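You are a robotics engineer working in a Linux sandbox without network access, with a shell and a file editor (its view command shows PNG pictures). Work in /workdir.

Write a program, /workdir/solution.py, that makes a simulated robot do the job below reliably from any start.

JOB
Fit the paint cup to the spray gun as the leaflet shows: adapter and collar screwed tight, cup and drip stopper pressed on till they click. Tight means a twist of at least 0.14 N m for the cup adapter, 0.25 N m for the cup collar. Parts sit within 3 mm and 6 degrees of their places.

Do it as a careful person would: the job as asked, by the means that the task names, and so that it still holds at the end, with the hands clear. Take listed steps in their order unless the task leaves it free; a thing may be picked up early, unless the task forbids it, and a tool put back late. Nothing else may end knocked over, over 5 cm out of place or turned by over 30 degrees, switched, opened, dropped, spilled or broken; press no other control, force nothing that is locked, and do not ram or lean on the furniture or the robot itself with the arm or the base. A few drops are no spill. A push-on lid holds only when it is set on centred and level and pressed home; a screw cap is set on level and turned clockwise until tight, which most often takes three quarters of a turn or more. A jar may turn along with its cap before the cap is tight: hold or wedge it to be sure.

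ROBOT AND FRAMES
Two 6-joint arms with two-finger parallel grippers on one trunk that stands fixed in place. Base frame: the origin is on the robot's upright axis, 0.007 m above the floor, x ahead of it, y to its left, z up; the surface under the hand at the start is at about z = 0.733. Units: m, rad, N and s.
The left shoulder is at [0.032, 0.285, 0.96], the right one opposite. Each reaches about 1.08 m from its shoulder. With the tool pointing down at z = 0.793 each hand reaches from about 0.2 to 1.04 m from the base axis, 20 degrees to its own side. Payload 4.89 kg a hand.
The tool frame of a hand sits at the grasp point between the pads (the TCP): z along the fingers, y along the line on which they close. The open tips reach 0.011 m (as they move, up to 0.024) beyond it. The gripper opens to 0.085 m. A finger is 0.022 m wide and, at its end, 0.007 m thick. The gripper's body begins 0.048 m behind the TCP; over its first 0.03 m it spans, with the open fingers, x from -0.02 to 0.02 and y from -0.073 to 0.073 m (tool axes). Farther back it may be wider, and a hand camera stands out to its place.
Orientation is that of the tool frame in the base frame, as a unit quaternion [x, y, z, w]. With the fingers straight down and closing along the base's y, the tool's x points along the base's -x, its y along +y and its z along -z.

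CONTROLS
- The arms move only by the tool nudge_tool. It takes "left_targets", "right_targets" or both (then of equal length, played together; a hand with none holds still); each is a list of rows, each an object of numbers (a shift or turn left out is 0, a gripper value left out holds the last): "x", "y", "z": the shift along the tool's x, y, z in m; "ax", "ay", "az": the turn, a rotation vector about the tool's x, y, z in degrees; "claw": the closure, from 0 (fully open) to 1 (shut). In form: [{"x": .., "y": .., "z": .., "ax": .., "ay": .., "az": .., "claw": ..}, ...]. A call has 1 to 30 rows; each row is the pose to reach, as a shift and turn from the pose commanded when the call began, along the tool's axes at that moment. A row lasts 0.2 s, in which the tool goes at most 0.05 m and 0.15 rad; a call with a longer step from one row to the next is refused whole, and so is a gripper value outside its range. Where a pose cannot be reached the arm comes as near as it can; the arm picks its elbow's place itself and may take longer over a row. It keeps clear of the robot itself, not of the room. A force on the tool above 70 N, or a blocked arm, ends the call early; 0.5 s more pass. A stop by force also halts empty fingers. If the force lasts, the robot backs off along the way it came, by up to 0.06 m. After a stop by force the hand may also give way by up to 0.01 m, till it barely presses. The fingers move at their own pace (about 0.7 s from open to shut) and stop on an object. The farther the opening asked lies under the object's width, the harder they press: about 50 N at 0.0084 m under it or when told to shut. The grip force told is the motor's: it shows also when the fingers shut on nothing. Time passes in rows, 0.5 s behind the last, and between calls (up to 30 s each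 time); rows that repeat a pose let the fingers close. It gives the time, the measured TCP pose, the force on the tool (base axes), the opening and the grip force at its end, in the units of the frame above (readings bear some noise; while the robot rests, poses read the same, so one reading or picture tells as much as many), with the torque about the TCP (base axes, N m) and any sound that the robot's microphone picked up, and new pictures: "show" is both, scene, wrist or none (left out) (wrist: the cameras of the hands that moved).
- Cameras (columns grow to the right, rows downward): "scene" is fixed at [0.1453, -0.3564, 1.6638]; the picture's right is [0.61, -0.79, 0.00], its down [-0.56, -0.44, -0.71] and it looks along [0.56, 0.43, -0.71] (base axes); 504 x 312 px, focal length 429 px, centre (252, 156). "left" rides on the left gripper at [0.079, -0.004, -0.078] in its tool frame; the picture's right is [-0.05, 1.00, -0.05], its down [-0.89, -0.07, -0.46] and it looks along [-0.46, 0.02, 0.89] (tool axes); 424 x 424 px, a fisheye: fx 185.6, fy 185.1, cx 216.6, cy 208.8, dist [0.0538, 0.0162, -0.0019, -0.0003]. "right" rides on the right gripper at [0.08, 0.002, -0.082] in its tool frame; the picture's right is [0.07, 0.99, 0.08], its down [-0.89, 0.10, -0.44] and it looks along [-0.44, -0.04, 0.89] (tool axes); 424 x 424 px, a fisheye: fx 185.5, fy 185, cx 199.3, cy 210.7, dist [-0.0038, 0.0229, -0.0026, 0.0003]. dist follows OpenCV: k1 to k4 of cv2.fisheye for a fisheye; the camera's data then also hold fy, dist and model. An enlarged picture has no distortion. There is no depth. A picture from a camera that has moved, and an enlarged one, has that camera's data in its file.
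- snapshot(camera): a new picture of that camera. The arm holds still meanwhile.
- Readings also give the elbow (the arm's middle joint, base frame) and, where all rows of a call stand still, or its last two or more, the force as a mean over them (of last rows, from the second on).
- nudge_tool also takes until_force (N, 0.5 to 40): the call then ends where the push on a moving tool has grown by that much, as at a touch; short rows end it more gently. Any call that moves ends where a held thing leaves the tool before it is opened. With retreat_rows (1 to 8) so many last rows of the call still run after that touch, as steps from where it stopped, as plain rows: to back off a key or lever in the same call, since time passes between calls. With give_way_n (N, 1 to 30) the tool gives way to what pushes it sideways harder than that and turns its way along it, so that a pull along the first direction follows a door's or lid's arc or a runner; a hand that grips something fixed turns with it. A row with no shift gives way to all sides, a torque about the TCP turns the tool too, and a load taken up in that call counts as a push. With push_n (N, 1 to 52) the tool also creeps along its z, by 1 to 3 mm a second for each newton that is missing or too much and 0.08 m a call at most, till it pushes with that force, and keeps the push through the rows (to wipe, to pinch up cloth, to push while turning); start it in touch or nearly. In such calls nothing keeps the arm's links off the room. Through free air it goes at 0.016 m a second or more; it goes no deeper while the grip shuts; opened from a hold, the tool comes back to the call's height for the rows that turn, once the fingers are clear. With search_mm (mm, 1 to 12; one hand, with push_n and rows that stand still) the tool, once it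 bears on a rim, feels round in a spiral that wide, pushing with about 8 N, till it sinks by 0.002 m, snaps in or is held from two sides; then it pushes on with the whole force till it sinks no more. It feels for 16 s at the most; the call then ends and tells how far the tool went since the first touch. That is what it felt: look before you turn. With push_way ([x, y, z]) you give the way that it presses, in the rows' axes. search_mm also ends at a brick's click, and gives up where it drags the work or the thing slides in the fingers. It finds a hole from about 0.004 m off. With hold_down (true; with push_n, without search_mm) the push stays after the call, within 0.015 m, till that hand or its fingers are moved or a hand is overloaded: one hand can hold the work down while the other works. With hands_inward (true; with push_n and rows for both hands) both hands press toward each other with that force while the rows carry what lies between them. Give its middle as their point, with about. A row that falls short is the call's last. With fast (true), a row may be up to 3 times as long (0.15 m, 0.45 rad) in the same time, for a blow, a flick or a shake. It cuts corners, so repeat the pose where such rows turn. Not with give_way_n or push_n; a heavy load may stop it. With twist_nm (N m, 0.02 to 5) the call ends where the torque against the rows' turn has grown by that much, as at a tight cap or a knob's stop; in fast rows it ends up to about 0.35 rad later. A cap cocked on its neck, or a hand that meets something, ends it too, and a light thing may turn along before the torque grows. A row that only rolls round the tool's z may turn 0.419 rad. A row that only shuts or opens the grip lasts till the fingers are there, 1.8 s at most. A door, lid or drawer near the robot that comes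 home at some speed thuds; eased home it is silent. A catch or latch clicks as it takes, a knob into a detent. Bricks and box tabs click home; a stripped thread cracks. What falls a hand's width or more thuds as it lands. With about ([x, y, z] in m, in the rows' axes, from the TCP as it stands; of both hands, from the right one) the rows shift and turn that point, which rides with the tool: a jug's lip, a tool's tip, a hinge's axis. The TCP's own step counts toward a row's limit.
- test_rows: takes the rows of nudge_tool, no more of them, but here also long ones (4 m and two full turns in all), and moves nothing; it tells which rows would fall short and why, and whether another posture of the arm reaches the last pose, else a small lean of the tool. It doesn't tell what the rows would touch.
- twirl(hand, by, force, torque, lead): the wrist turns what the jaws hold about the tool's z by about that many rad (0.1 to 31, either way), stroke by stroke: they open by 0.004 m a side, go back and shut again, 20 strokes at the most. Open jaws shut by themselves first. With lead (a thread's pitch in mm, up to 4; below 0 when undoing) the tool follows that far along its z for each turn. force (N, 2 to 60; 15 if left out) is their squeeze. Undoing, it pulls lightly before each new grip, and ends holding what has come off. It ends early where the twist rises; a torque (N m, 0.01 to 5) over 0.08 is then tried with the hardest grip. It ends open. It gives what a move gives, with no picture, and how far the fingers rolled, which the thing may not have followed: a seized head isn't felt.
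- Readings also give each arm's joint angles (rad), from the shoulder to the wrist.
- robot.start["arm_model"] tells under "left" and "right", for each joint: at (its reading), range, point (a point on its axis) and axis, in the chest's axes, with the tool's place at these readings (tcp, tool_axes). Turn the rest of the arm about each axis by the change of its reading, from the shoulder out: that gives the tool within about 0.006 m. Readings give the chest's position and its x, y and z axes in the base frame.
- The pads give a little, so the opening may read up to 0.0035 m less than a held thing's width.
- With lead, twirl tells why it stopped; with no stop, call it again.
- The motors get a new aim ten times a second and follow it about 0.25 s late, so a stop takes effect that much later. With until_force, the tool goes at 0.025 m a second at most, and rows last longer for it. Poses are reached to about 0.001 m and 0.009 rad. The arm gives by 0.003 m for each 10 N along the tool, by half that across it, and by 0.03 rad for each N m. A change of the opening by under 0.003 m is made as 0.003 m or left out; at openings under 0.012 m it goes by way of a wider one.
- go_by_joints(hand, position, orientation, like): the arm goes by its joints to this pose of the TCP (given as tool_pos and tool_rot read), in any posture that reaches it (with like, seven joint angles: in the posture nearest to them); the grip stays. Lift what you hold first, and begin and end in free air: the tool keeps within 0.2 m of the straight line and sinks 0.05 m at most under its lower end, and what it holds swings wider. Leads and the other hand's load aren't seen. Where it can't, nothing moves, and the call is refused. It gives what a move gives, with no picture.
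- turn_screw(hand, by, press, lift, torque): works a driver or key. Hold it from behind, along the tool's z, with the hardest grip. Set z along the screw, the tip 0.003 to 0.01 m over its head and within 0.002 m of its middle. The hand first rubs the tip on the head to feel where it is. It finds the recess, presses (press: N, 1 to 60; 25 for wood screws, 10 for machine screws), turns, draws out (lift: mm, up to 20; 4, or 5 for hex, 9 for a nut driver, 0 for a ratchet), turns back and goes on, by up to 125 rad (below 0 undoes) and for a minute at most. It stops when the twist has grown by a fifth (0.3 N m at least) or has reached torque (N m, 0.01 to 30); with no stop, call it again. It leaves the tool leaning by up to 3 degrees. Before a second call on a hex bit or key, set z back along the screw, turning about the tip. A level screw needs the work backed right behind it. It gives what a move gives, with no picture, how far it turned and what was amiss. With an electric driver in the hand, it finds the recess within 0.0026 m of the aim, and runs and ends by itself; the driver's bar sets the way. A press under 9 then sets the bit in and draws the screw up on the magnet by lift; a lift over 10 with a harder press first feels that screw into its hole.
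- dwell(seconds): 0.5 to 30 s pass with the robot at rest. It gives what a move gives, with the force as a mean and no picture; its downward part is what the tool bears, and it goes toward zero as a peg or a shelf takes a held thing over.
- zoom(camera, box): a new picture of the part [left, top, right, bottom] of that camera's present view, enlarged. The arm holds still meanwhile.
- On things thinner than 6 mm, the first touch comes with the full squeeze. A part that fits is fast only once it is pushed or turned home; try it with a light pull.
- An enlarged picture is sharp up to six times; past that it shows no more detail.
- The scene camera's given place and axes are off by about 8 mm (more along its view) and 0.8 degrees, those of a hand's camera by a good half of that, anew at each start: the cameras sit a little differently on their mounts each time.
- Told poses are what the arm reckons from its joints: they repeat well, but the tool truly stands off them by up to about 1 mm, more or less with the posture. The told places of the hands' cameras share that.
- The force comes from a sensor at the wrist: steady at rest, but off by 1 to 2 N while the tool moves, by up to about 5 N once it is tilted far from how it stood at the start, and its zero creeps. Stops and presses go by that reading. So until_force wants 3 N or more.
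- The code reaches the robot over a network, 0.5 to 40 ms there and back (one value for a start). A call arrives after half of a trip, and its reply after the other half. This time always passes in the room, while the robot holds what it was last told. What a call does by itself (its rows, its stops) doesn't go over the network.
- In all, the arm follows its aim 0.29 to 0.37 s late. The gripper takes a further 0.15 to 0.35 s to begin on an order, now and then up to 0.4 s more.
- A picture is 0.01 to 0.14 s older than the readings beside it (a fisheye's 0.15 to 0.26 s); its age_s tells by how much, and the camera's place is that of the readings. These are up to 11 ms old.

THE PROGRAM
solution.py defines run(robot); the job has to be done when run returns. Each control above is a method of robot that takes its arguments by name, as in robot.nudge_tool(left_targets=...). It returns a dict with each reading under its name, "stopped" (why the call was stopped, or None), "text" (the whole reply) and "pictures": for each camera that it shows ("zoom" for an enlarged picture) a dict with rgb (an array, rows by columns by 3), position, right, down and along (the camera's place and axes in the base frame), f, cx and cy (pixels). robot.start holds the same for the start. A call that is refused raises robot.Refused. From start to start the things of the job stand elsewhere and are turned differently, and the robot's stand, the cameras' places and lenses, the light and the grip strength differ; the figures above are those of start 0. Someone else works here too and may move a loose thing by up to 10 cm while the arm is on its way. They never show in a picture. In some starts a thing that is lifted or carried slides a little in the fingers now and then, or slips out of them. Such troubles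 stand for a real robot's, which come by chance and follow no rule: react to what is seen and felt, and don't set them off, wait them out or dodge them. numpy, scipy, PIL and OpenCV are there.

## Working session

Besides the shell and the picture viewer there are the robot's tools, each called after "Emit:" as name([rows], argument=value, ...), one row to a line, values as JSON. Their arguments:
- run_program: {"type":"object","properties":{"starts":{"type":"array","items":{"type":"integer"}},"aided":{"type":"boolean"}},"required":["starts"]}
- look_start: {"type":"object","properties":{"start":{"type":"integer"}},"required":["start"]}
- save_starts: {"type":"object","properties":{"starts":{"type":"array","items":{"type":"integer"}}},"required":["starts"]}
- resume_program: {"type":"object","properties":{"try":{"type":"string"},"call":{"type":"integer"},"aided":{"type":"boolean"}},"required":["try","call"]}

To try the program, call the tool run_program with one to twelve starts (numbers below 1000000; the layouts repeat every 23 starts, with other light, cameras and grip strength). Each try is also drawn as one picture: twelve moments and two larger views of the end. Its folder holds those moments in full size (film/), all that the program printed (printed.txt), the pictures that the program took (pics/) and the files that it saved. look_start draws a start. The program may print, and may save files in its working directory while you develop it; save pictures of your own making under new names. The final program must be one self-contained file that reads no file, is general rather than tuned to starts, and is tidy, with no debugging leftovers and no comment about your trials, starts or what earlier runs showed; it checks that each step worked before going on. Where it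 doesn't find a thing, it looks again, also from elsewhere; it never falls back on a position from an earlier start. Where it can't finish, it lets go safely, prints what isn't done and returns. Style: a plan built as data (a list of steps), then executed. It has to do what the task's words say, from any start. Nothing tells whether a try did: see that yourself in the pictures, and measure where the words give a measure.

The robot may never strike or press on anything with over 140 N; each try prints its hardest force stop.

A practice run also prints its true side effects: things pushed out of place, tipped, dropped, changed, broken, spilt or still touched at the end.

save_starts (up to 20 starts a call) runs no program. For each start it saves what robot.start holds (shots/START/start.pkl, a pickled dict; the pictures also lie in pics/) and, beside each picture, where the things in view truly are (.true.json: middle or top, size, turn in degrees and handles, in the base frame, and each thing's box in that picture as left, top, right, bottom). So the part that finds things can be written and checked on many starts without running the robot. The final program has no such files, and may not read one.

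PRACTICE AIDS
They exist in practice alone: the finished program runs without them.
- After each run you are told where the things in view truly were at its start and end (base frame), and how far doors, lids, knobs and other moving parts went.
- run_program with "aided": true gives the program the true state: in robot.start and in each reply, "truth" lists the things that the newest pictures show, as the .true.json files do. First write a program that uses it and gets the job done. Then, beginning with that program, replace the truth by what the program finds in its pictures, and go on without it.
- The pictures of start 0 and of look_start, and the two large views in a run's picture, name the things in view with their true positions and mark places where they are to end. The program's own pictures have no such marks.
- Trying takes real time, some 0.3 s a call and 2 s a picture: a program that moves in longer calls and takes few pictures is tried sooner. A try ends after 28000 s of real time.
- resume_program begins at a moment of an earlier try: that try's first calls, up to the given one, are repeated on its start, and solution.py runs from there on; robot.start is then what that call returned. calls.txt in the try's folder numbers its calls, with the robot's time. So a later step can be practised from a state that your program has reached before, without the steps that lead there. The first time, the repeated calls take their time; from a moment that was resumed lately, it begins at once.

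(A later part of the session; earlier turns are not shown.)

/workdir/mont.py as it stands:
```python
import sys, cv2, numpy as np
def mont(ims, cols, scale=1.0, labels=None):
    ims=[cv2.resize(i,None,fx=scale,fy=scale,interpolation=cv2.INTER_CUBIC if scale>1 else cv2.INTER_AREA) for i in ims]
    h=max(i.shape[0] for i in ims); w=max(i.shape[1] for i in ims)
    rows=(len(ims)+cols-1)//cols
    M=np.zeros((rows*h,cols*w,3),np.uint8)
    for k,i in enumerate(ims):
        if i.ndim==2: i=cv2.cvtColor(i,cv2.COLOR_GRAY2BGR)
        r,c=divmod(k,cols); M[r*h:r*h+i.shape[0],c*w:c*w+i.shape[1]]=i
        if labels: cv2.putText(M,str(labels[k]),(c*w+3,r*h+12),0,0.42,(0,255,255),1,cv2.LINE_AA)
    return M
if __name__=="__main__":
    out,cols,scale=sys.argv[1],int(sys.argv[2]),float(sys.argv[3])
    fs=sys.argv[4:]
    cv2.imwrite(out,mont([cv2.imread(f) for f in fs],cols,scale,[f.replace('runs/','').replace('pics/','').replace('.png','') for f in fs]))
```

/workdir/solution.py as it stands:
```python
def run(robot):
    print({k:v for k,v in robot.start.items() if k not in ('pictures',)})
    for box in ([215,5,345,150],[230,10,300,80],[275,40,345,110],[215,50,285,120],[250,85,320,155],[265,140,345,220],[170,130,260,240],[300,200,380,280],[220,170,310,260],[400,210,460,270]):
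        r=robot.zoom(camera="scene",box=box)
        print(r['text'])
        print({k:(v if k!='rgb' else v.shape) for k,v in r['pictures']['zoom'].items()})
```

View /workdir/tmp/a.png

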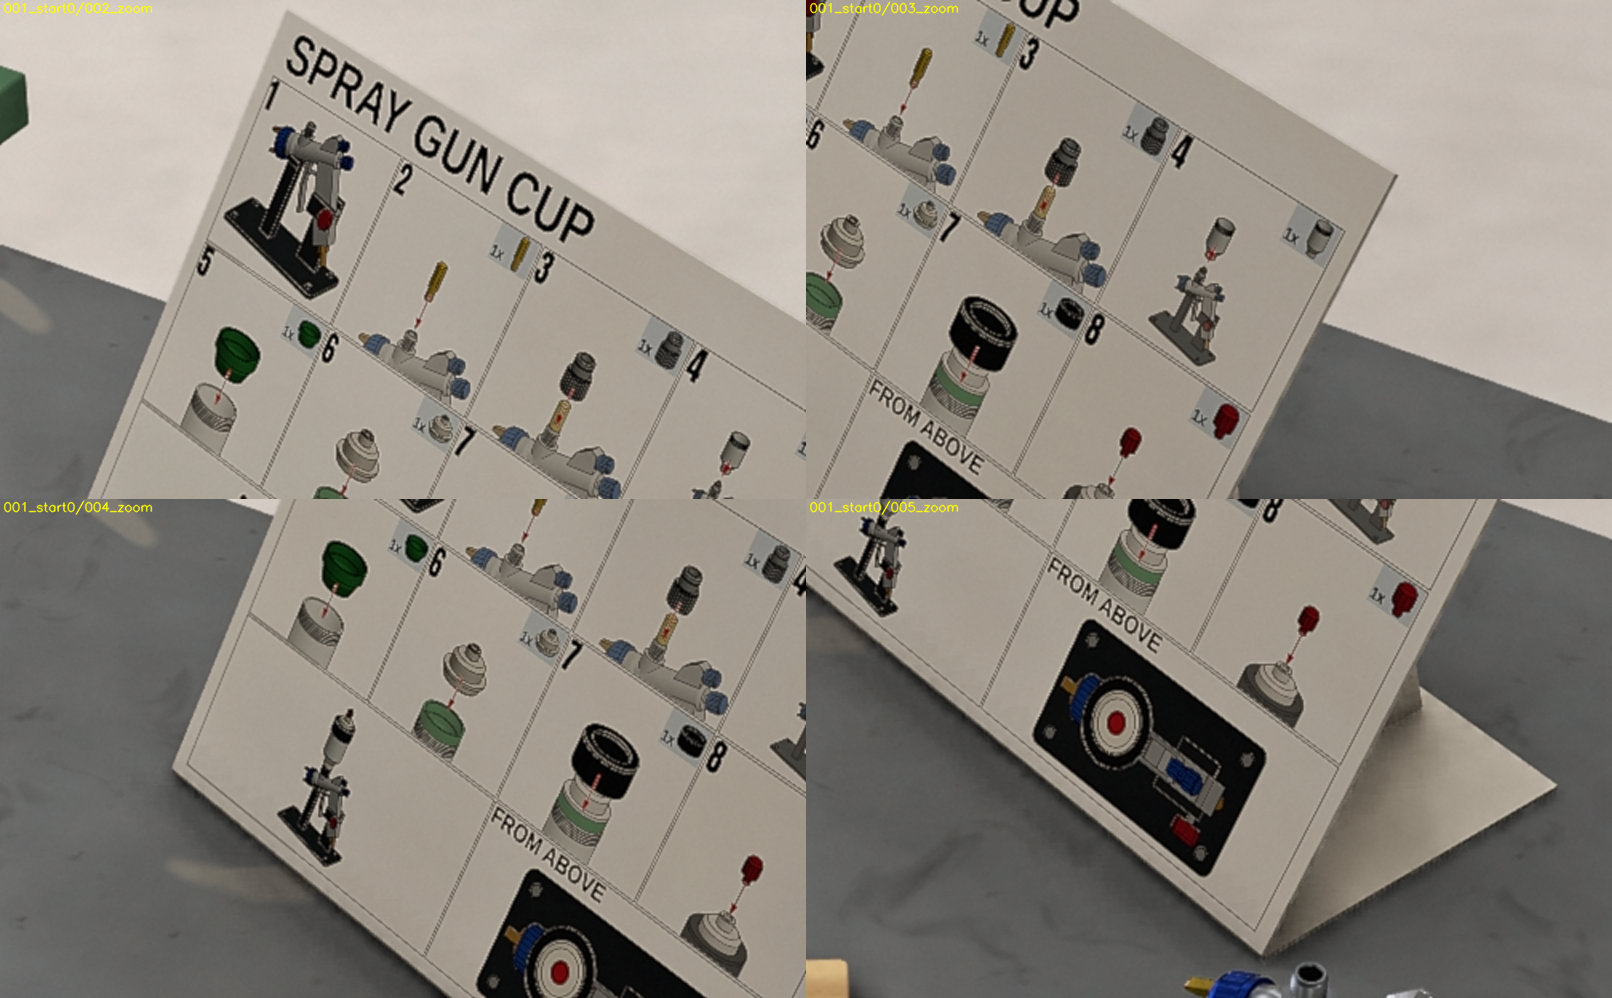

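View /workdir/tmp/b.png

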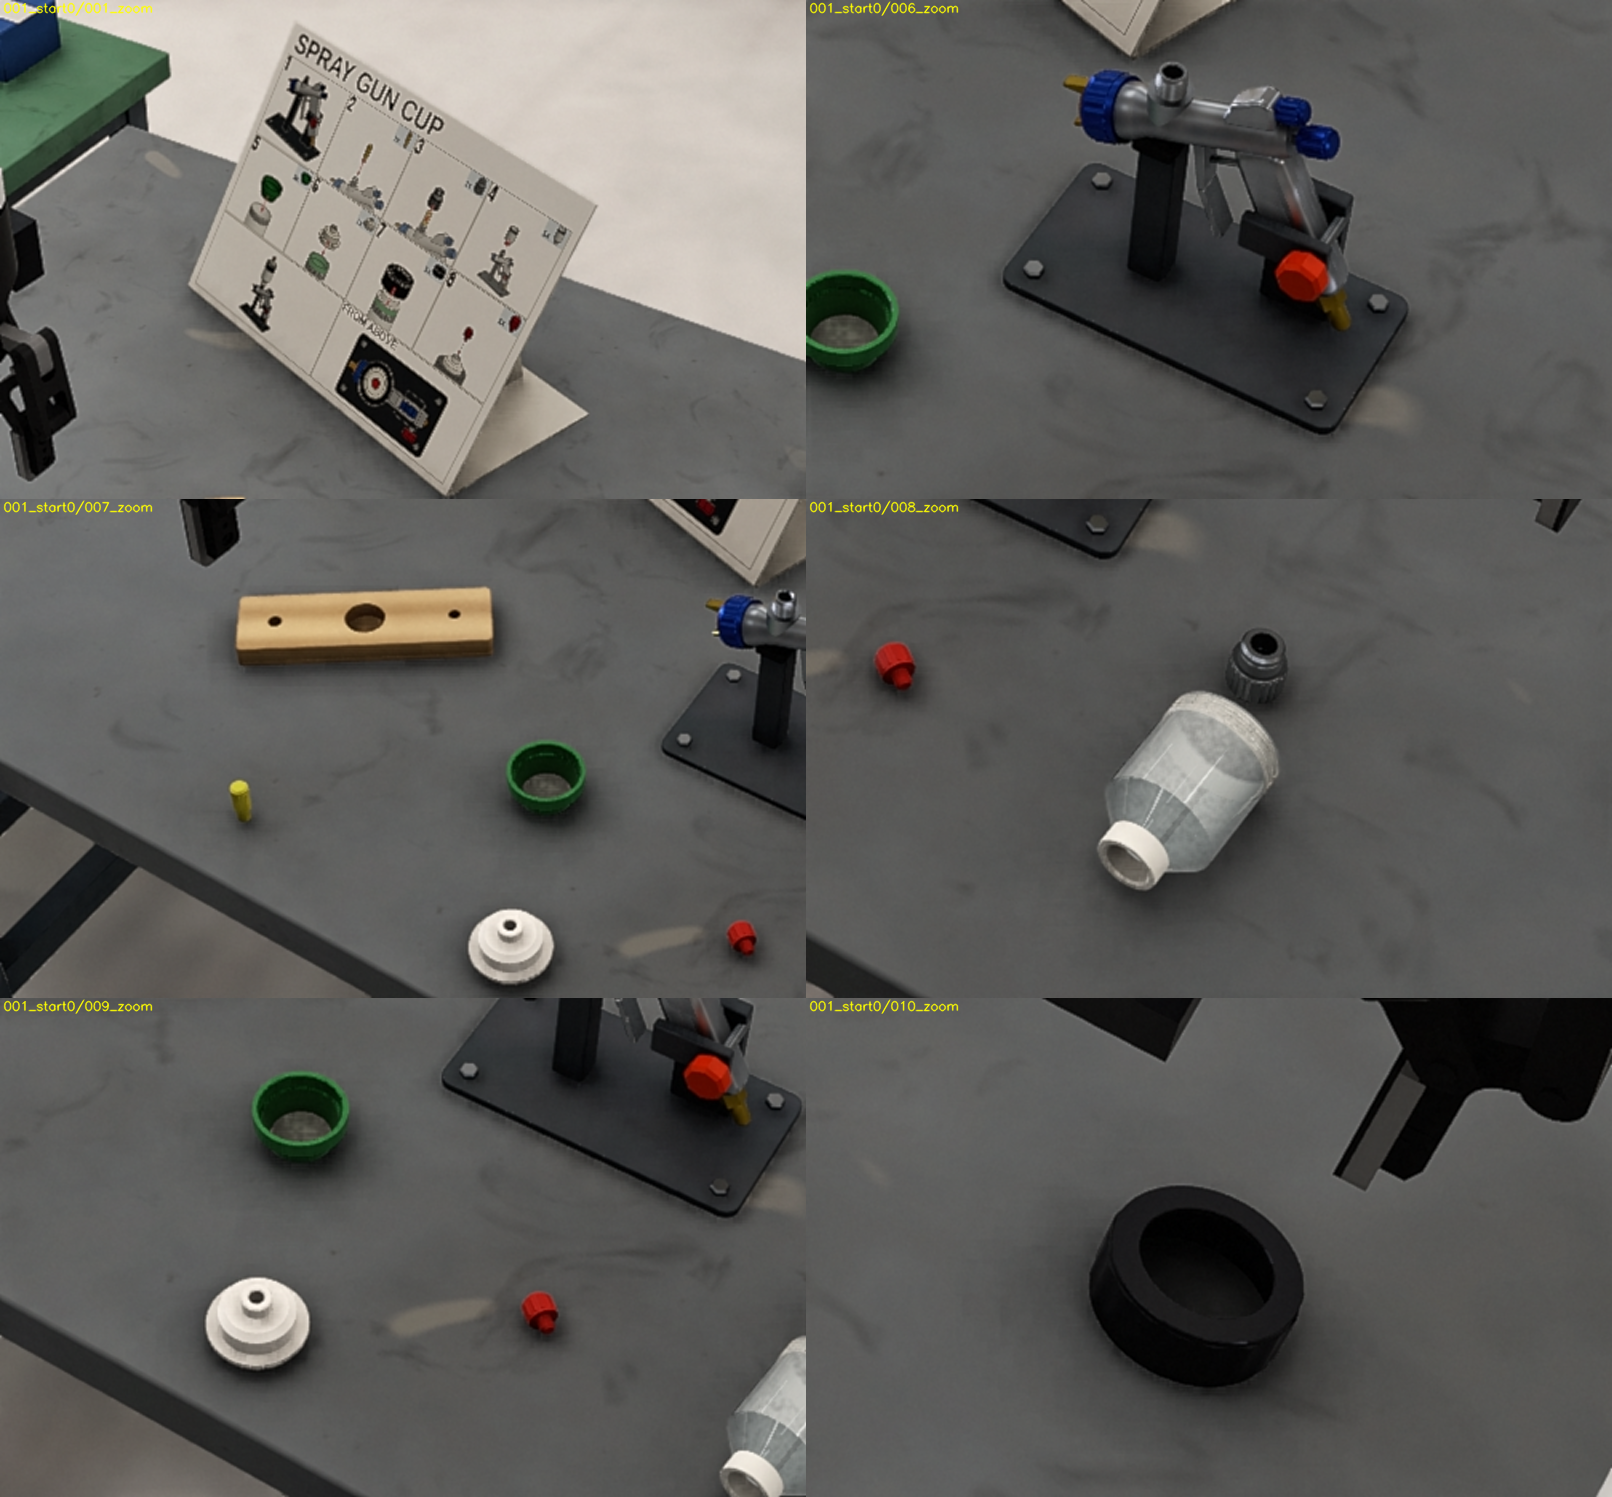

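View /workdir/tmp/c.png

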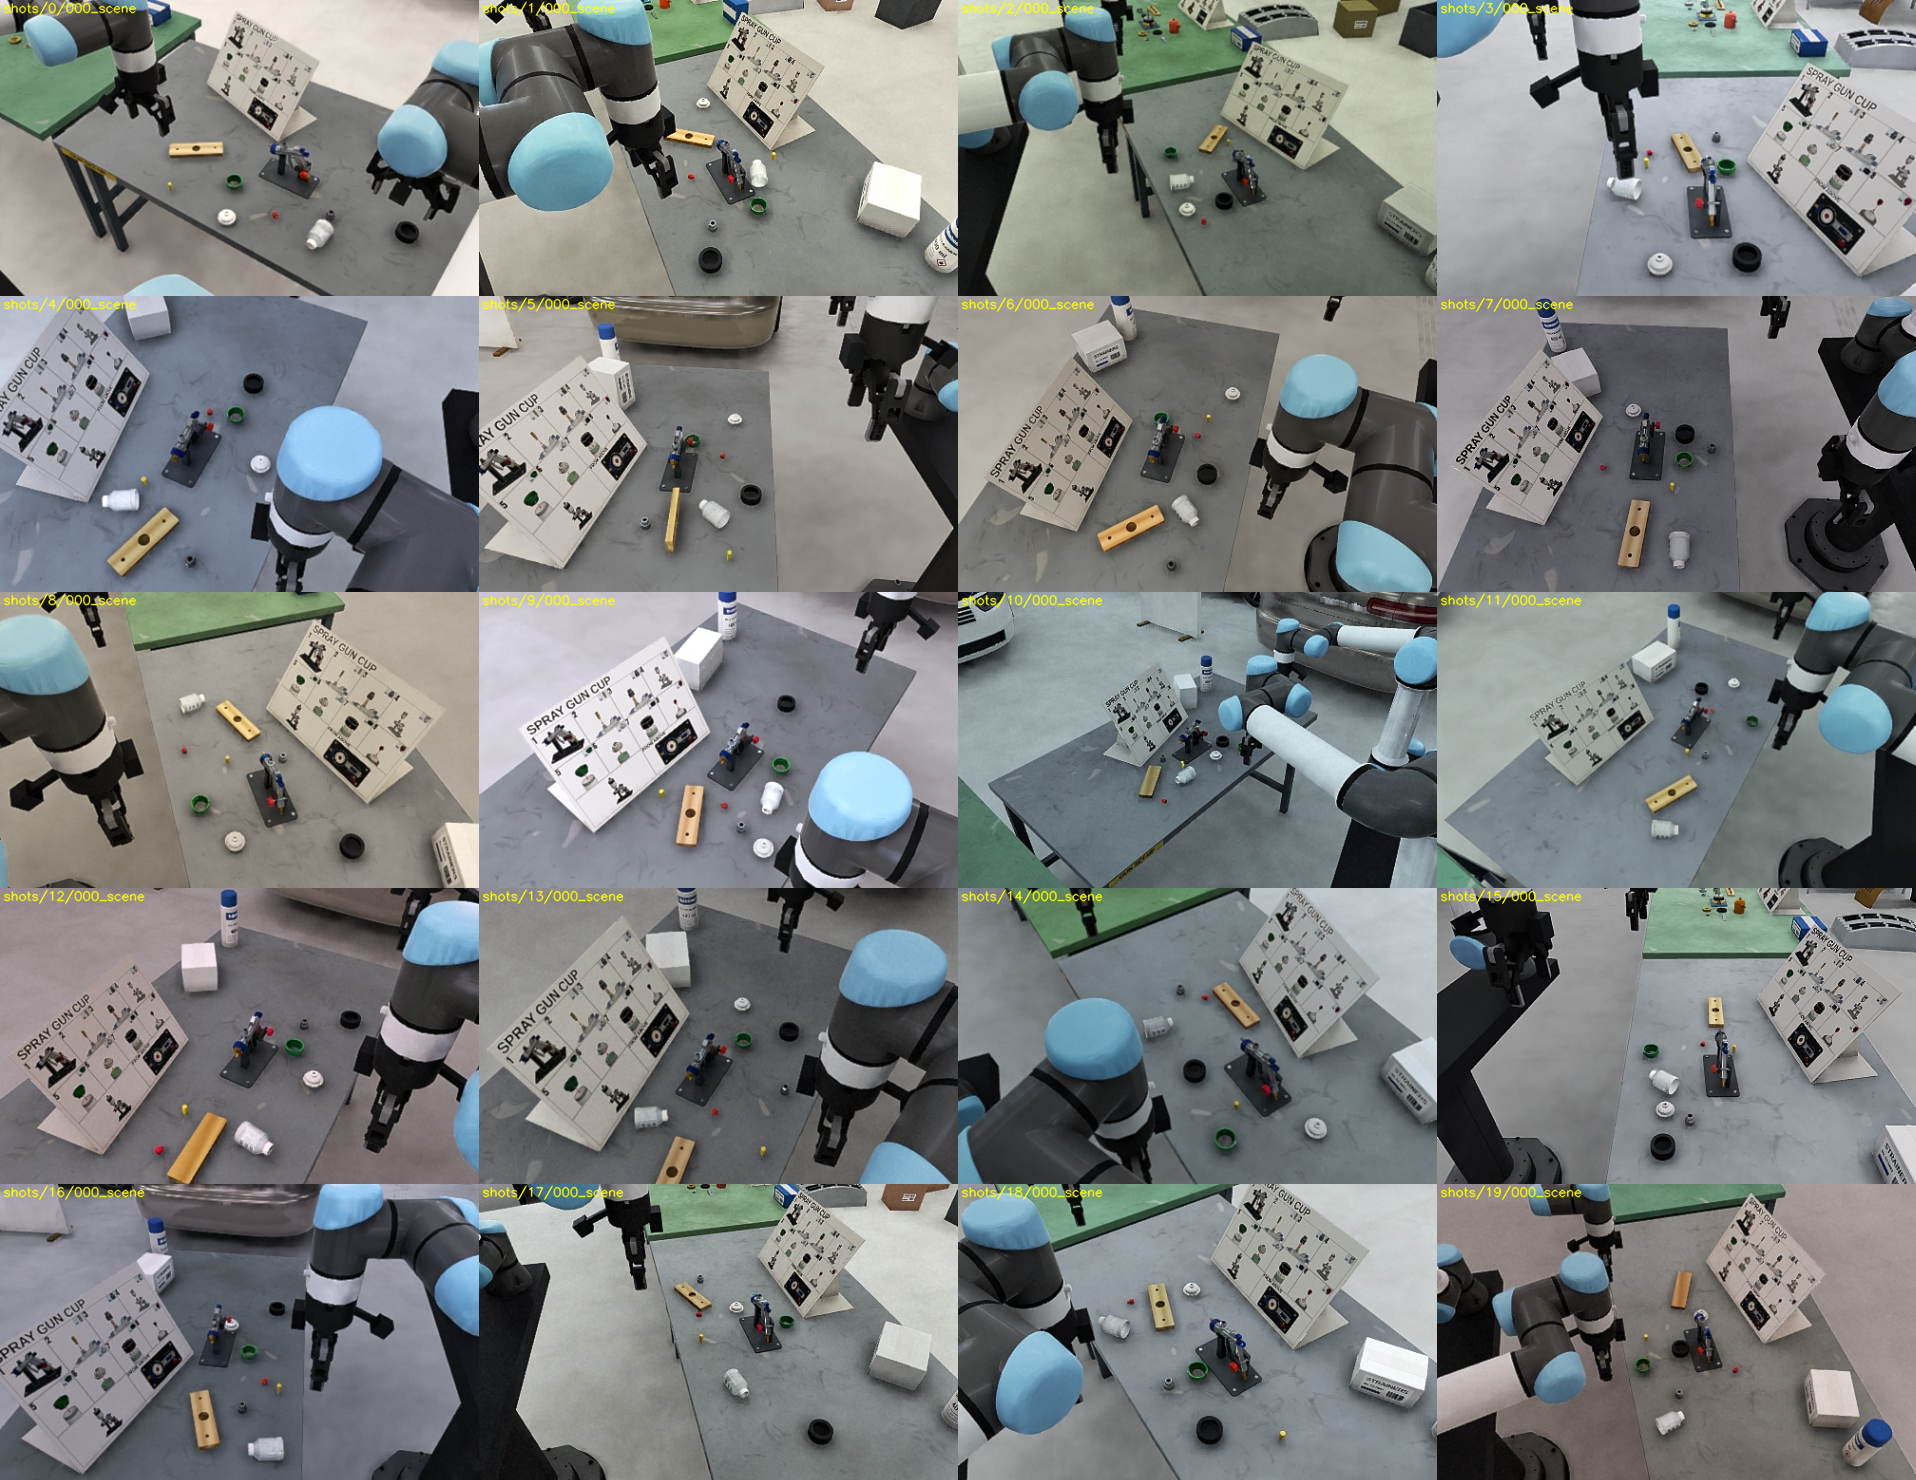

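```bash
cd /workdir; cat > tmp/t.py <<'EOF'
import json,glob,pickle,numpy as np
np.set_printoptions(precision=3,suppress=True,linewidth=200)
T={}
for s in range(19):
    d={}
    for f in glob.glob(f'shots/{s}/pics/*.true.json'):
        for t in json.load(open(f))['things']: d[t['name']]=t
    T[s]=d
names=sorted({n for d in T.values() for n in d})
for n in names:
    print(n)
    for s in T:
        t=T[s].get(n)
        if t: print(' ',s,*t['centre'],'|',*[int(round(x*1000)) for x in t['size']],'|',int(t['yaw']),t['tilt'],t['foot_top_z'][0], [k for k in t if k not in ('name','centre','size','yaw','tilt','foot_top_z','box')] or '')
for s in range(20):
    d=pickle.load(open(f'shots/{s}/start.pkl','rb'))
    p=d['pictures']
    print(s,d['left_tool_pos'],d['left_tool_rot'],d['right_tool_pos'],d['chest position'][2],p['scene']['position'],p['scene']['f'],p['scene']['rgb'].shape[:2])
EOF
python3 tmp/t.py
```

```text
cup adapter
  0 0.804 -0.157 0.746 | 23 23 27 | 171 0 0.733 
  1 0.664 -0.359 0.757 | 23 23 27 | 55 0 0.743 
  2 0.915 0.261 0.745 | 23 23 26 | -22 0 0.731 
  3 0.982 0.062 0.744 | 23 23 27 | -59 0 0.731 
  4 0.738 -0.007 0.746 | 23 23 26 | -135 0 0.732 
  5 0.931 0.062 0.761 | 22 22 26 | 107 0 0.748 
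  6 0.682 0.445 0.75 | 24 24 28 | 72 0 0.736 
  7 0.649 -0.077 0.759 | 25 25 29 | -45 0 0.745 
  8 0.936 -0.026 0.752 | 24 24 27 | 47 0 0.738 
  9 0.713 0.158 0.747 | 22 22 26 | -82 0 0.734 
  10 0.967 -0.216 0.752 | 25 25 29 | 151 0 0.738 
  11 0.736 0.026 0.749 | 24 24 28 | -175 0 0.735 
  12 0.805 -0.289 0.755 | 24 24 28 | -11 0 0.741 
  13 0.632 -0.179 0.746 | 22 22 25 | -40 0 0.734 
  14 0.71 0.639 0.761 | 24 24 28 | 61 0 0.747 
  15 0.795 -0.1 0.748 | 22 22 26 | 91 0 0.735 
  16 0.728 0.287 0.761 | 23 23 27 | -83 0 0.747 
  17 0.74 0.384 0.753 | 23 23 27 | -100 0 0.74 
  18 0.656 0.187 0.761 | 25 25 29 | 4 0 0.746 
cup collar
  0 0.88 -0.342 0.745 | 56 56 25 | -22 0 0.733 
  1 0.599 -0.43 0.756 | 57 57 25 | -104 0 0.743 
  2 0.832 0.062 0.744 | 55 55 24 | -64 0 0.732 
  3 0.888 -0.369 0.743 | 56 56 25 | 30 0 0.731 
  4 0.682 -0.517 0.745 | 55 55 25 | 84 0 0.732 
  5 0.669 -0.038 0.76 | 54 54 24 | 37 0 0.748 
  6 0.703 0.169 0.749 | 58 58 26 | -94 0 0.736 
  7 0.73 -0.138 0.758 | 61 61 27 | 22 0 0.745 
  8 0.963 -0.334 0.751 | 57 57 25 | 100 0 0.738 
  9 0.845 -0.266 0.746 | 53 53 24 | -179 0 0.734 
  10 0.79 -0.456 0.751 | 60 60 27 | 58 0 0.738 
  11 0.883 -0.3 0.748 | 58 58 26 | -167 0 0.735 
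  12 0.692 -0.378 0.754 | 59 59 26 | 130 0 0.741 
  13 0.663 -0.364 0.745 | 52 52 23 | -145 0 0.734 
  14 0.657 0.348 0.76 | 59 59 26 | 85 0 0.747 
  15 0.747 -0.186 0.747 | 54 54 24 | -103 0 0.735 
  16 0.711 -0.179 0.76 | 57 57 25 | 41 0 0.747 
  17 0.913 -0.338 0.752 | 57 57 25 | -41 0 0.74 
  18 0.712 0.033 0.759 | 61 61 27 | 96 0 0.746 
cup holder
  0 0.766 0.301 0.741 | 167 49 16 | -49 0 0.733 
  4 0.848 -0.033 0.74 | 167 49 16 | -122 0 0.732 
  11 0.78 0.217 0.743 | 174 51 16 | -122 0 0.735 
  13 0.813 0.098 0.741 | 158 47 15 | -89 0 0.734 
  15 0.811 0.374 0.743 | 163 48 15 | -82 0 0.735 
  16 0.816 0.339 0.755 | 171 50 16 | -63 0 0.747 
  17 0.693 0.287 0.748 | 171 50 16 | -64 0 0.74 
  18 0.707 0.468 0.755 | 184 54 17 | -96 0 0.746 
cup lid
  0 0.627 0.064 0.748 | 48 48 30 | 128 0 0.733 
  1 0.976 0.078 0.759 | 49 49 30 | 65 0 0.743 
  2 0.715 0.047 0.746 | 48 48 29 | -56 0 0.731 
  3 0.717 -0.337 0.746 | 49 49 30 | 28 0 0.731 
  4 0.625 -0.271 0.747 | 48 48 29 | 44 0 0.732 
  5 0.704 -0.395 0.763 | 47 47 29 | 19 0 0.748 
  6 0.75 -0.16 0.752 | 51 51 31 | -85 0 0.736 
  7 0.901 -0.253 0.761 | 53 53 32 | 176 0 0.745 
  8 0.705 -0.201 0.753 | 50 50 30 | 53 0 0.738 
  9 0.643 0.168 0.748 | 46 46 28 | -24 0 0.734 
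  10 0.773 -0.351 0.754 | 52 52 32 | 7 0 0.738 
  11 0.766 -0.402 0.75 | 50 50 31 | 114 0 0.735 
  12 0.702 -0.102 0.757 | 51 51 31 | 24 0 0.741 
  13 0.814 -0.428 0.748 | 45 45 28 | 174 0 0.734 
  14 0.88 0.105 0.762 | 51 51 31 | 14 0 0.747 
  15 0.73 -0.078 0.75 | 47 47 29 | 54 0 0.735 
  16 0.847 -0.053 0.762 | 49 49 30 | 62 0 0.747 
  17 0.834 0.186 0.755 | 49 49 30 | 132 0 0.74 
  18 0.819 0.505 0.762 | 53 53 32 | -162 0 0.746 
cup sieve
  0 0.733 0.122 0.744 | 48 48 23 | -141 0 0.733 
  1 0.801 -0.394 0.755 | 49 49 23 | 116 0 0.743 
  2 0.691 0.325 0.743 | 48 48 22 | -100 0 0.731 
  3 0.957 -0.081 0.742 | 49 49 23 | 45 0 0.731 
  4 0.71 -0.4 0.744 | 48 48 23 | 136 0 0.732 
  5 0.84 -0.264 0.76 | 47 47 22 | -161 0 0.748 
  6 0.922 0.046 0.748 | 51 51 24 | 20 0 0.736 
  7 0.739 -0.036 0.757 | 53 53 25 | -33 0 0.745 
  8 0.662 -0.071 0.75 | 50 50 23 | 87 0 0.738 
  9 0.733 -0.052 0.745 | 46 46 22 | -87 0 0.734 
  10 0.687 -0.456 0.75 | 52 52 24 | 47 0 0.738 
  11 0.627 -0.208 0.747 | 50 50 23 | 74 0 0.735 
  12 0.791 -0.181 0.753 | 51 51 24 | 61 0 0.741 
  13 0.771 -0.292 0.744 | 45 45 21 | -95 0 0.734 
  14 0.664 0.147 0.759 | 51 51 24 | -179 0 0.747 
  15 0.645 0.127 0.746 | 47 47 22 | 35 0 0.735 
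  16 0.757 0.075 0.759 | 49 49 23 | 174 0 0.747 
  17 0.976 0.071 0.751 | 49 49 23 | 11 0 0.74 
  18 0.737 0.199 0.758 | 53 53 25 | 61 0 0.746 
drip stopper
  0 0.713 -0.038 0.74 | 15 15 19 | -125 90 0.733 
  1 0.725 -0.182 0.751 | 15 15 19 | -61 90 0.743 
  2 0.757 -0.009 0.739 | 14 14 19 | -89 90 0.731 
  3 0.78 0.047 0.738 | 15 15 19 | 93 90 0.731 
  4 0.782 -0.405 0.74 | 15 15 19 | -81 90 0.732 
  6 0.79 0.05 0.744 | 15 15 20 | -15 90 0.736 
  7 0.986 -0.027 0.753 | 16 16 20 | -170 90 0.745 
  8 0.683 0.123 0.746 | 15 15 19 | 87 90 0.738 
  9 0.784 0.132 0.741 | 14 14 18 | 18 90 0.734 
  10 0.826 0.0 0.746 | 16 16 20 | 3 90 0.738 
  12 0.922 0.26 0.749 | 15 15 20 | -98 90 0.741 
  13 0.773 -0.068 0.74 | 14 14 18 | 139 90 0.734 
  14 0.771 0.59 0.754 | 15 15 20 | 150 90 0.747 
  16 0.691 0.176 0.755 | 15 15 19 | 2 90 0.747 
  18 0.624 0.516 0.754 | 16 16 21 | 176 90 0.746 
inlet strainer
  0 0.605 0.255 0.748 | 11 11 31 | -6 0 0.733 
  1 0.973 -0.29 0.759 | 11 11 31 | -49 0 0.743 
  3 0.76 -0.012 0.746 | 11 11 31 | -47 0 0.731 
  4 0.889 -0.17 0.747 | 11 11 30 | -169 0 0.732 
  5 0.728 0.149 0.763 | 10 10 30 | -161 0 0.748 
  6 0.781 -0.02 0.752 | 11 11 32 | -140 0 0.736 
  7 0.779 0.055 0.762 | 12 12 33 | -147 0 0.745 
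  8 0.784 0.031 0.754 | 11 11 31 | -61 0 0.738 
  9 0.925 0.204 0.749 | 10 10 29 | -34 0 0.734 
  11 0.8 0.046 0.751 | 11 11 32 | -56 0 0.735 
  12 0.93 0.149 0.757 | 11 11 32 | -152 0 0.741 
  13 0.643 -0.007 0.748 | 10 10 29 | -19 0 0.734 
  14 0.721 0.218 0.763 | 11 11 32 | -166 0 0.747 
  15 0.884 0.178 0.75 | 10 10 30 | -110 0 0.735 
  16 0.645 0.204 0.763 | 11 11 31 | 148 0 0.747 
  17 0.685 0.047 0.755 | 11 11 31 | 7 0 0.74 
  18 0.865 -0.037 0.763 | 12 12 34 | 29 0 0.746 
paint cup
  0 0.719 -0.166 0.757 | 48 48 75 | -2 90 0.733 
  1 0.884 -0.309 0.768 | 50 50 77 | 50 90 0.743 
  2 0.712 0.159 0.755 | 48 48 74 | -178 90 0.731 
  3 0.685 -0.098 0.755 | 49 49 76 | -36 90 0.731 
  4 0.927 -0.11 0.756 | 48 48 75 | 14 90 0.732 
  5 0.768 0.031 0.772 | 47 47 73 | 138 90 0.748 
  6 0.704 0.304 0.761 | 51 51 79 | -28 90 0.736 
  7 0.77 0.245 0.771 | 53 53 82 | 86 90 0.745 
  8 0.769 0.285 0.763 | 50 50 77 | -177 90 0.738 
  9 0.697 0.056 0.757 | 46 46 72 | 107 90 0.734 
  10 0.817 -0.148 0.764 | 52 52 81 | -109 90 0.738 
  11 0.743 0.34 0.76 | 50 50 78 | -158 90 0.735 
  12 0.742 0.145 0.767 | 51 51 80 | -8 90 0.741 
  13 0.906 -0.004 0.756 | 46 46 71 | 24 90 0.734 
  14 0.607 0.515 0.772 | 51 51 79 | -1 90 0.747 
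  15 0.706 0.005 0.759 | 47 47 73 | 154 90 0.735 
  16 0.647 0.401 0.772 | 49 49 76 | 15 90 0.747 
  17 0.748 -0.163 0.764 | 49 49 77 | -72 90 0.74 
  18 0.556 0.42 0.772 | 53 53 82 | 138 90 0.746 
0 [0.5282, 0.1867, 1.0905] [0.0, 1.0, 0.0, 0.0] [0.6583, -0.3172, 1.0926] 0.9599 [ 0.145 -0.356  1.664] 428.6 (312, 504)
1 [0.5395, 0.1519, 1.1142] [0.0, 1.0, -0.001, 0.001] [0.5218, -0.365, 1.083] 0.9599 [ 0.376 -0.731  1.523] 342.3 (312, 504)
2 [0.5566, 0.413, 1.1198] [0.001, 1.0, 0.0, 0.0] [0.545, -0.1312, 1.1166] 0.96 [ 0.635 -0.794  1.633] 428.6 (312, 504)
3 [0.5488, 0.1152, 1.036] [0.0, 1.0, 0.0, 0.0] [0.652, -0.4035, 1.0702] 0.9599 [ 0.607 -0.868  1.397] 428.6 (312, 504)
4 [0.5588, 0.0383, 1.0632] [0.0, 1.0, 0.0, -0.001] [0.6075, -0.4728, 1.1276] 0.9599 [0.61  0.205 1.605] 423.6 (312, 504)
5 [0.5367, 0.161, 1.1492] [0.0, 1.0, 0.0, 0.0] [0.4506, -0.3342, 1.1347] 0.96 [0.75  0.604 1.443] 365.1 (312, 504)
6 [0.5189, 0.3, 1.0648] [0.0, 1.0, 0.0, 0.0] [0.536, -0.164, 1.1512] 0.96 [0.535 0.605 1.637] 347.6 (312, 504)
7 [0.4955, 0.2614, 1.0866] [0.0, 1.0, 0.0, 0.0] [0.5297, -0.1822, 1.1358] 0.96 [0.78  0.52  1.639] 354.7 (312, 504)
8 [0.56, 0.3218, 1.068] [0.0, 1.0, 0.0, -0.001] [0.5039, -0.2456, 1.1539] 0.9601 [ 0.563 -0.543  1.626] 387.9 (312, 504)
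9 [0.4898, 0.3404, 1.048] [0.001, 1.0, 0.0, 0.0] [0.6322, -0.1711, 1.0849] 0.96 [0.473 0.558 1.616] 428.6 (312, 504)
10 [0.4735, 0.0331, 1.1325] [0.0, 1.0, 0.0, 0.001] [0.5573, -0.4689, 1.0594] 0.9599 [0.161 0.954 1.874] 428.6 (312, 504)
11 [0.5428, 0.1396, 1.1112] [0.0, 1.0, 0.0, 0.0] [0.6416, -0.291, 1.1038] 0.96 [0.59  0.622 1.604] 302.5 (312, 504)
12 [0.5175, 0.2149, 1.0789] [0.0, 1.0, 0.0, 0.0] [0.5925, -0.2162, 1.1361] 0.9601 [0.527 0.6   1.53 ] 423.1 (312, 504)
13 [0.554, 0.0858, 1.0839] [0.0, 1.0, 0.0, 0.0] [0.7033, -0.3755, 1.0447] 0.9601 [0.608 0.379 1.59 ] 428.6 (312, 504)
14 [0.4966, 0.5473, 1.1362] [-0.002, 1.0, -0.001, 0.002] [0.4711, 0.0528, 1.0842] 0.9598 [ 0.49  -0.161  1.629] 407.5 (312, 504)
15 [0.5805, 0.3102, 1.0661] [0.0, 1.0, 0.0, 0.0] [0.5306, -0.1801, 1.1303] 0.9601 [ 0.863 -0.643  1.427] 377.9 (312, 504)
16 [0.5634, 0.4084, 1.0584] [0.0, 1.0, 0.0, 0.0] [0.5508, -0.1047, 1.0729] 0.96 [0.581 0.878 1.486] 371.6 (312, 504)
17 [0.5052, 0.2427, 1.0952] [0.0, 1.0, 0.0, 0.0] [0.5411, -0.1479, 1.1394] 0.9602 [ 0.56  -0.756  1.517] 369.3 (312, 504)
18 [0.5415, 0.5235, 1.0828] [0.0, 1.0, 0.0, 0.0] [0.4731, 0.0358, 1.0964] 0.9599 [ 0.554 -0.365  1.614] 414.3 (312, 504)
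19 [0.5744, 0.2217, 1.0497] [0.001, 1.0, 0.0, 0.0] [0.5386, -0.1546, 1.1348] 0.96 [ 0.588 -0.662  1.911] 428.6 (312, 504)
```

```bash
cd /workdir; mkdir -p dev; cat > dev/base.py <<'EOF'
import math, time, pickle
import cv2
import numpy as np
from scipy.spatial.transform import Rotation as Rot
np.set_printoptions(precision=4,suppress=True,linewidth=200)
UP=np.array([0,0,1.])
def unit(v):
    v=np.asarray(v,float); return v/np.linalg.norm(v)
def frame(R,p):
    T=np.eye(4); T[:3,:3]=R; T[:3,3]=p; return T
def attitude(heading,lean):
    """camera side (tool x) faces heading; fingers lean toward heading by lean (deg)"""
    h=math.radians(heading); l=math.radians(lean)
    d=np.array([math.cos(h),math.sin(h),0])
    z=math.sin(l)*d-math.cos(l)*UP; x=math.cos(l)*d+math.sin(l)*UP
    return np.column_stack([x,np.cross(z,x),z])
class H:
    def __init__(s,robot,name):
        s.r=robot; s.n=name; s.upd(robot.start); s.cmd=s.T.copy()
        p=robot.start['pictures'].get(name) or robot.snapshot(camera=name)['pictures'][name]
        s.cam0=p
        s.C=np.linalg.inv(s.T)@frame(np.column_stack([p['right'],p['down'],p['along']]),p['position'])
    def upd(s,r):
        s.last=r; s.T=frame(Rot.from_quat(r[s.n+'_tool_rot']).as_matrix(),r[s.n+'_tool_pos']); s.q=np.array(r[s.n+'_joint angles'])
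    def rows(s,Ts,claw=None):
        inv=np.linalg.inv(s.cmd); out=[]
        for T in Ts:
            D=inv@T; a=np.degrees(Rot.from_matrix(D[:3,:3]).as_rotvec())
            row=dict(zip(('x','y','z','ax','ay','az'),map(float,(*D[:3,3],*a))))
            if claw is not None: row['claw']=claw
            out.append(row)
        return out
    def play(s,Ts,claw=None,**k):
        r=s.r.nudge_tool(**{s.n+'_targets':s.rows(Ts,claw)},**k); s.upd(r)
        s.cmd=s.T.copy() if (r['stopped'] or 'push_n' in k) else Ts[-1].copy()
        return r
    def move(s,p,R=None,step=0.04,claw=None,**k):
        A=s.cmd; R=A[:3,:3] if R is None else R; p=np.array(p,float)
        w=Rot.from_matrix(A[:3,:3].T@R).as_rotvec()
        n=max(1,math.ceil(np.linalg.norm(p-A[:3,3])/step),math.ceil(np.linalg.norm(w)/0.13))
        Ts=[frame(A[:3,:3]@Rot.from_rotvec(w*t).as_matrix(),A[:3,3]+(p-A[:3,3])*t) for t in np.arange(1,n+1)/n]
        for i in range(0,n,20):
            r=s.play(Ts[i:i+20],claw,**k)
            if r['stopped']: print('STOP',r['stopped']); break
        print(s.n,'moved err',(s.T[:3,3]-p)*1000,np.degrees(Rot.from_matrix(s.T[:3,:3].T@R).magnitude()).round(2),s.q)
        return r
    def px(s,P):
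        c=(np.linalg.inv(s.T@s.C)@np.r_[P,1])[:3]; p=s.cam0
        rr=math.hypot(c[0],c[1])+1e-12; th=math.atan2(rr,c[2]); k=p['dist']
        d=th*(1+k[0]*th**2+k[1]*th**4+k[2]*th**6+k[3]*th**8)
        return p['cx']+p['f']*d*c[0]/rr,p['cy']+p['fy']*d*c[1]/rr,np.linalg.norm(c)
    def zoom(s,P,rad):
        u,v,d=s.px(P); h=max(35,s.cam0['f']*math.atan(rad/d))
        try: r=s.r.zoom(camera=s.n,box=[u-h,v-h,u+h,v+h])
        except s.r.Refused as e: print('refused',e,u,v,h); return
        p=r['pictures']['zoom']; p=dict(p); p['T']=s.T.copy(); p['hand']=s.n; p['box']=(u,v,h); p['C']=s.C
        LOG.append(p); return p
LOG=[]
def dump(): pickle.dump(LOG,open('log.pkl','wb'))
EOF
cat dev/base.py > solution.py; cat >> solution.py <<'EOF'
def run(robot):
    L=H(robot,'left'); R=H(robot,'right')
    G=np.array([0.86,0.03,0.85])
    for rad in (0.4,0.2,0.08):
        p=L.zoom([0.75,0.1,0.733],rad); print({k:v for k,v in p.items() if k not in('rgb','T','C')})
    robot.zoom(camera='scene',box=[90,30,220,150])
    r=L.move([0.72,0.05,1.0],attitude(180,0)); print(r['text'])
    L.zoom(G,0.13)
    L.move([0.72,0.05,0.9],attitude(180,-30))
    L.zoom(G,0.13); L.zoom(G+[0,0.02,0.02],0.04)
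    robot.zoom(camera='scene',box=[150,60,340,220])
    L.move([0.72,0.05,1.0],attitude(180,0))
    L.move([0.80,0.05,1.0],attitude(90,0))
    L.zoom(G,0.13)
    robot.zoom(camera='scene',box=[200,10,360,170])
    L.move([0.80,0.05,1.0],attitude(20,30))
    L.zoom(G,0.13)
    robot.zoom(camera='scene',box=[200,10,360,170])
    print(robot.test_rows(left_targets=L.rows([frame(attitude(0,30),[0.8,0.05,1.0]),frame(attitude(-20,30),[0.8,0.05,1.0]),frame(attitude(-50,30),[0.8,0.05,1.0])])))
    dump()
EOF
```

```text
(no output)
```

Emit:
run_program(starts=[0], aided=true)

```text
start 0: the program ran to its end; ended at 12 s after 18 calls; force stops 0; side effects: none; picture: runs/003_start0/film.png
truly, at the start (base frame, m): inlet strainer middle [0.605, 0.255, 0.748], turned -6.0 degrees; cup sieve middle [0.733, 0.122, 0.744], turned -141.0 degrees; cup lid middle [0.627, 0.064, 0.748], turned 128.0 degrees; cup adapter middle [0.804, -0.157, 0.746], turned 171.0 degrees; paint cup middle [0.719, -0.166, 0.757], turned -2.0 degrees; cup collar middle [0.88, -0.342, 0.745], turned -22.0 degrees; drip stopper middle [0.713, -0.038, 0.74], turned -125.0 degrees; cup holder middle [0.766, 0.301, 0.741], turned -49.0 degrees
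truly, at the end (base frame, m): inlet strainer middle [0.605, 0.255, 0.748], turned -6.0 degrees; cup sieve middle [0.733, 0.122, 0.744], turned -141.0 degrees; cup lid middle [0.627, 0.064, 0.748], turned 128.0 degrees; cup adapter middle [0.804, -0.157, 0.746], turned 171.0 degrees; paint cup middle [0.719, -0.166, 0.757], turned -2.0 degrees; cup collar middle [0.88, -0.342, 0.745], turned -22.0 degrees; drip stopper middle [0.713, -0.038, 0.74], turned -125.0 degrees; cup holder middle [0.766, 0.301, 0.741], turned -49.0 degrees; leaflet middle [1.096, 0.294, 0.859], turned -104.0 degrees
, -0.3173, 1.0928]
right_tool_rot: [0.001, 1.0, -0.001, 0.0]
right_ft_force: [-0.3, -0.3, 0.4]
right_torque: [0.02, -0.05, 0.01]
right_finger_gap: 0.0853
right_grasp_force: 0.1
right_joint angles: [-0.051, 0.243, 0.0, 1.424, 1.667, 1.573, -0.051]
right_elbow: [0.1619, -0.4179, 1.3728]
left joints allow a turn about the tool's z of: [3.316, -2.618]
chest position: [-0.0001, 0.0, 0.9599]
chest axes: [[1.0, -0.0001, 0.0001], [0.0001, 1.0, 0.0001], [-0.0001, -0.0001, 1.0]]
left moved err [-0.1 -0.2 -0.1] 0.12 [0.394 0.614 0.    1.63  2.735 1.763 0.346]
left moved err [-0.3 -0.3  0. ] 0.26 [0.333 0.648 0.    1.072 1.721 1.571 0.333]
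left moved err [ 0.1 -0.4 -0.2] 0.27 [ 0.302  0.876  0.     0.67   1.539  1.571 -1.272]
left moved err [ 0.  -0.2  0.3] 0.37 [ 0.401  0.693  0.     1.176  2.262  1.918 -2.463]
{'stopped': None, 'text': 'left hand would fall short: row 2, 3 (row 2: joint 6 at its end (1 is at the shoulder); short by 0.001 m and 0.122 rad; another posture of the arm reaches the last pose)', 'left hand would fall short': 'row 2, 3 (row 2: joint 6 at its end (1 is at the shoulder); short by 0.001 m and 0.122 rad; another posture of the arm reaches the last pose)', 'truth': [{'name': 'inlet strainer', 'centre': [0.605, 0.255, 0.748], 'size': [0.011, 0.011, 0.031], 'yaw': -6.0, 'tilt': 0, 'foot_top_z': [0.733, 0.764]}, {'name': 'cup sieve', 'centre': [0.733, 0.122, 0.744], 'size': [0.048, 0.048, 0.023], 'yaw': -141.0, 'tilt': 0, 'foot_top_z': [0.733, 0.756]}, {'name': 'cup lid', 'centre': [0.627, 0.064, 0.748], 'size': [0.048, 0.048, 0.03], 'yaw': 128.0, 'tilt': 0, 'foot_top_z': [0.733, 0.763]}, {'name': 'cup adapter', 'centre': [0.804, -0.157, 0.746], 'size': [0.023, 0.023, 0.027], 'yaw': 171.0, 'tilt': 0, 'foot_top_z': [0.733, 0.76]}, {'name': 'paint cup', 'centre': [0.719, -0.166, 0.757], 'size': [0.048, 0.048, 0.075], 'yaw': -2.0, 'tilt': 90, 'foot_top_z': [0.733, 0.781]}, {'name': 'cup collar', 'centre': [0.88, -0.342, 0.745], 'size': [0.056, 0.056, 0.025], 'yaw': -22.0, 'tilt': 0, 'foot_top_z': [0.733, 0.758]}, {'name': 'drip stopper', 'centre': [0.713, -0.038, 0.74], 'size': [0.015, 0.015, 0.019], 'yaw': -125.0, 'tilt': 90, 'foot_top_z': [0.733, 0.748]}, {'name': 'cup holder', 'centre': [0.766, 0.301, 0.741], 'size': [0.167, 0.049, 0.016], 'yaw': -49.0, 'tilt': 0, 'foot_top_z': [0.733, 0.749]}, {'name': 'leaflet', 'centre': [1.096, 0.294, 0.859], 'size': [0.4, 0.183, 0.252], 'yaw': -104.0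, 'tilt': 0, 'foot_top_z': [0.733, 0.985]}], 'pictures': {}}
```

```bash
cd /workdir; ls runs runs/003_start0 runs/003_start0/pics; head -c 2500 runs/003_start0/printed.txt; cut -c1-200 runs/003_start0/calls.txt; python3 mont.py tmp/a.png 4 1 runs/003_start0/pics/*zoom.png
```

```text
runs:
001_start0
003_start0

runs/003_start0:
calls.txt
film
film.png
log.pkl
pics
printed.txt
solution.py

runs/003_start0/pics:
000_left.json
000_left.png
000_right.json
000_right.png
000_scene.json
000_scene.png
001_zoom.json
001_zoom.png
002_zoom.json
002_zoom.png
003_zoom.json
003_zoom.png
004_zoom.json
004_zoom.png
006_zoom.json
006_zoom.png
008_zoom.json
008_zoom.png
009_zoom.json
009_zoom.png
010_zoom.json
010_zoom.png
014_zoom.json
014_zoom.png
015_zoom.json
015_zoom.png
018_zoom.json
018_zoom.png
019_zoom.json
019_zoom.png
{'position': array([0.4495, 0.1826, 1.1684]), 'right': array([0.0538, 0.9972, 0.0524]), 'down': array([ 0.8868, -0.0718,  0.4566]), 'along': array([ 0.4591,  0.0218, -0.8881]), 'f': 226.1, 'cx': 282.9, 'cy': 152.2, 'age_s': 0.193, 'hand': 'left', 'box': (np.float64(185.4056716973363), np.float64(234.4389347074832), 119.07175885025492)}
{'position': array([0.4495, 0.1826, 1.1684]), 'right': array([0.0538, 0.9972, 0.0523]), 'down': array([ 0.8868, -0.0717,  0.4565]), 'along': array([ 0.459 ,  0.0218, -0.8882]), 'f': 515.2, 'cx': 317.2, 'cy': 124.3, 'age_s': 0.18, 'hand': 'left', 'box': (np.float64(185.4056716973363), np.float64(234.4389347074832), 66.3400971983179)}
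{'position': array([0.4494, 0.1826, 1.1684]), 'right': array([0.0538, 0.9972, 0.0523]), 'down': array([ 0.8869, -0.0717,  0.4565]), 'along': array([ 0.459 ,  0.0218, -0.8882]), 'f': 1052.0, 'cx': 401.4, 'cy': 55.6, 'age_s': 0.166, 'hand': 'left', 'box': (np.float64(185.4056716973363), np.float64(234.4389347074832), 35)}
left moved err [-0.3 -0.3  0.1] 0.16 [0.333 0.649 0.    1.063 1.71  1.571 0.333]
time: 2.1
left_tool_pos: [0.7197, 0.0497, 1.0001]
left_tool_rot: [0.0, 1.0, 0.001, -0.001]
left_ft_force: [0.3, 0.3, -0.5]
left_torque: [-0.06, 0.03, -0.01]
left_finger_gap: 0.0853
left_grasp_force: 0.1
left_joint angles: [0.333, 0.649, 0.0, 1.063, 1.71, 1.571, 0.333]
left_elbow: [0.3009, 0.3291, 1.298]
right_tool_pos: [0.6581, -0.3173, 1.0928]
right_tool_rot: [0.001, 1.0, -0.001, 0.0]
right_ft_force: [-0.3, -0.3, 0.4]
right_torque: [0.02, -0.05, 0.01]
right_finger_gap: 0.0853
right_grasp_force: 0.1
right_joint angles: [-0.051, 0.243, 0.0, 1.424, 1.667, 1.573, -0.051]
right_elbow: [0.1619, -0.4179, 1.3728]
left joints allow a turn about the tool's z of: [3.316, -2.618]
chest position: [-0.0001, 0.0, 0.9599]
chest axes: [[1.0, -0.0001, 0.0001], [0.0001, 1.0, 0.0001], [-0.0001, -0.0001, 1.0]]
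left moved err [-0.1 -0.2 -0.1] 0.12 [0.394 0.614 0.    1.63  2.735 1.763 0.346]
left moved err [-0.3 -0.3  0. ] 0.26 [0.333 0.648 0.    1.072 1.721 1.571 0.333]
left moved err [ 0.1 -0.4 -0.2] 0.27 [ 0.302  0.876  0.     0.67   1.539  1.571 -1.272]
left moved err [ 0.  -0.2  0.3] 0.37 [ 0.401  0.693  0.     1.176  2.262  1.918 -2.463]
{'stopped': None, 'text': 'left hand would fall short: row 2, 3 (row 2: joint 6 at its end (1 is at the shoulder); short by 0.001 m and 0.122 rad; another posture of the arm reaches the last pose)', 'left hand would fall short': 'row 2, 3 (row 2: joint 6 at its end (1 is at the shoul1 0.0 s zoom
2 0.1 s zoom
3 0.1 s zoom
4 0.1 s zoom
5 2.1 s nudge_tool
6 2.1 s zoom
7 3.8 s nudge_tool
8 3.8 s zoom
9 3.8 s zoom
10 3.8 s zoom
11 5.5 s nudge_tool
12 8.7 s nudge_tool
13 8.7 s zoom
14 8.7 s zoom
15 11.6 s nudge_tool
16 11.6 s zoom
17 11.6 s zoom
18 11.6 s test_rows
```

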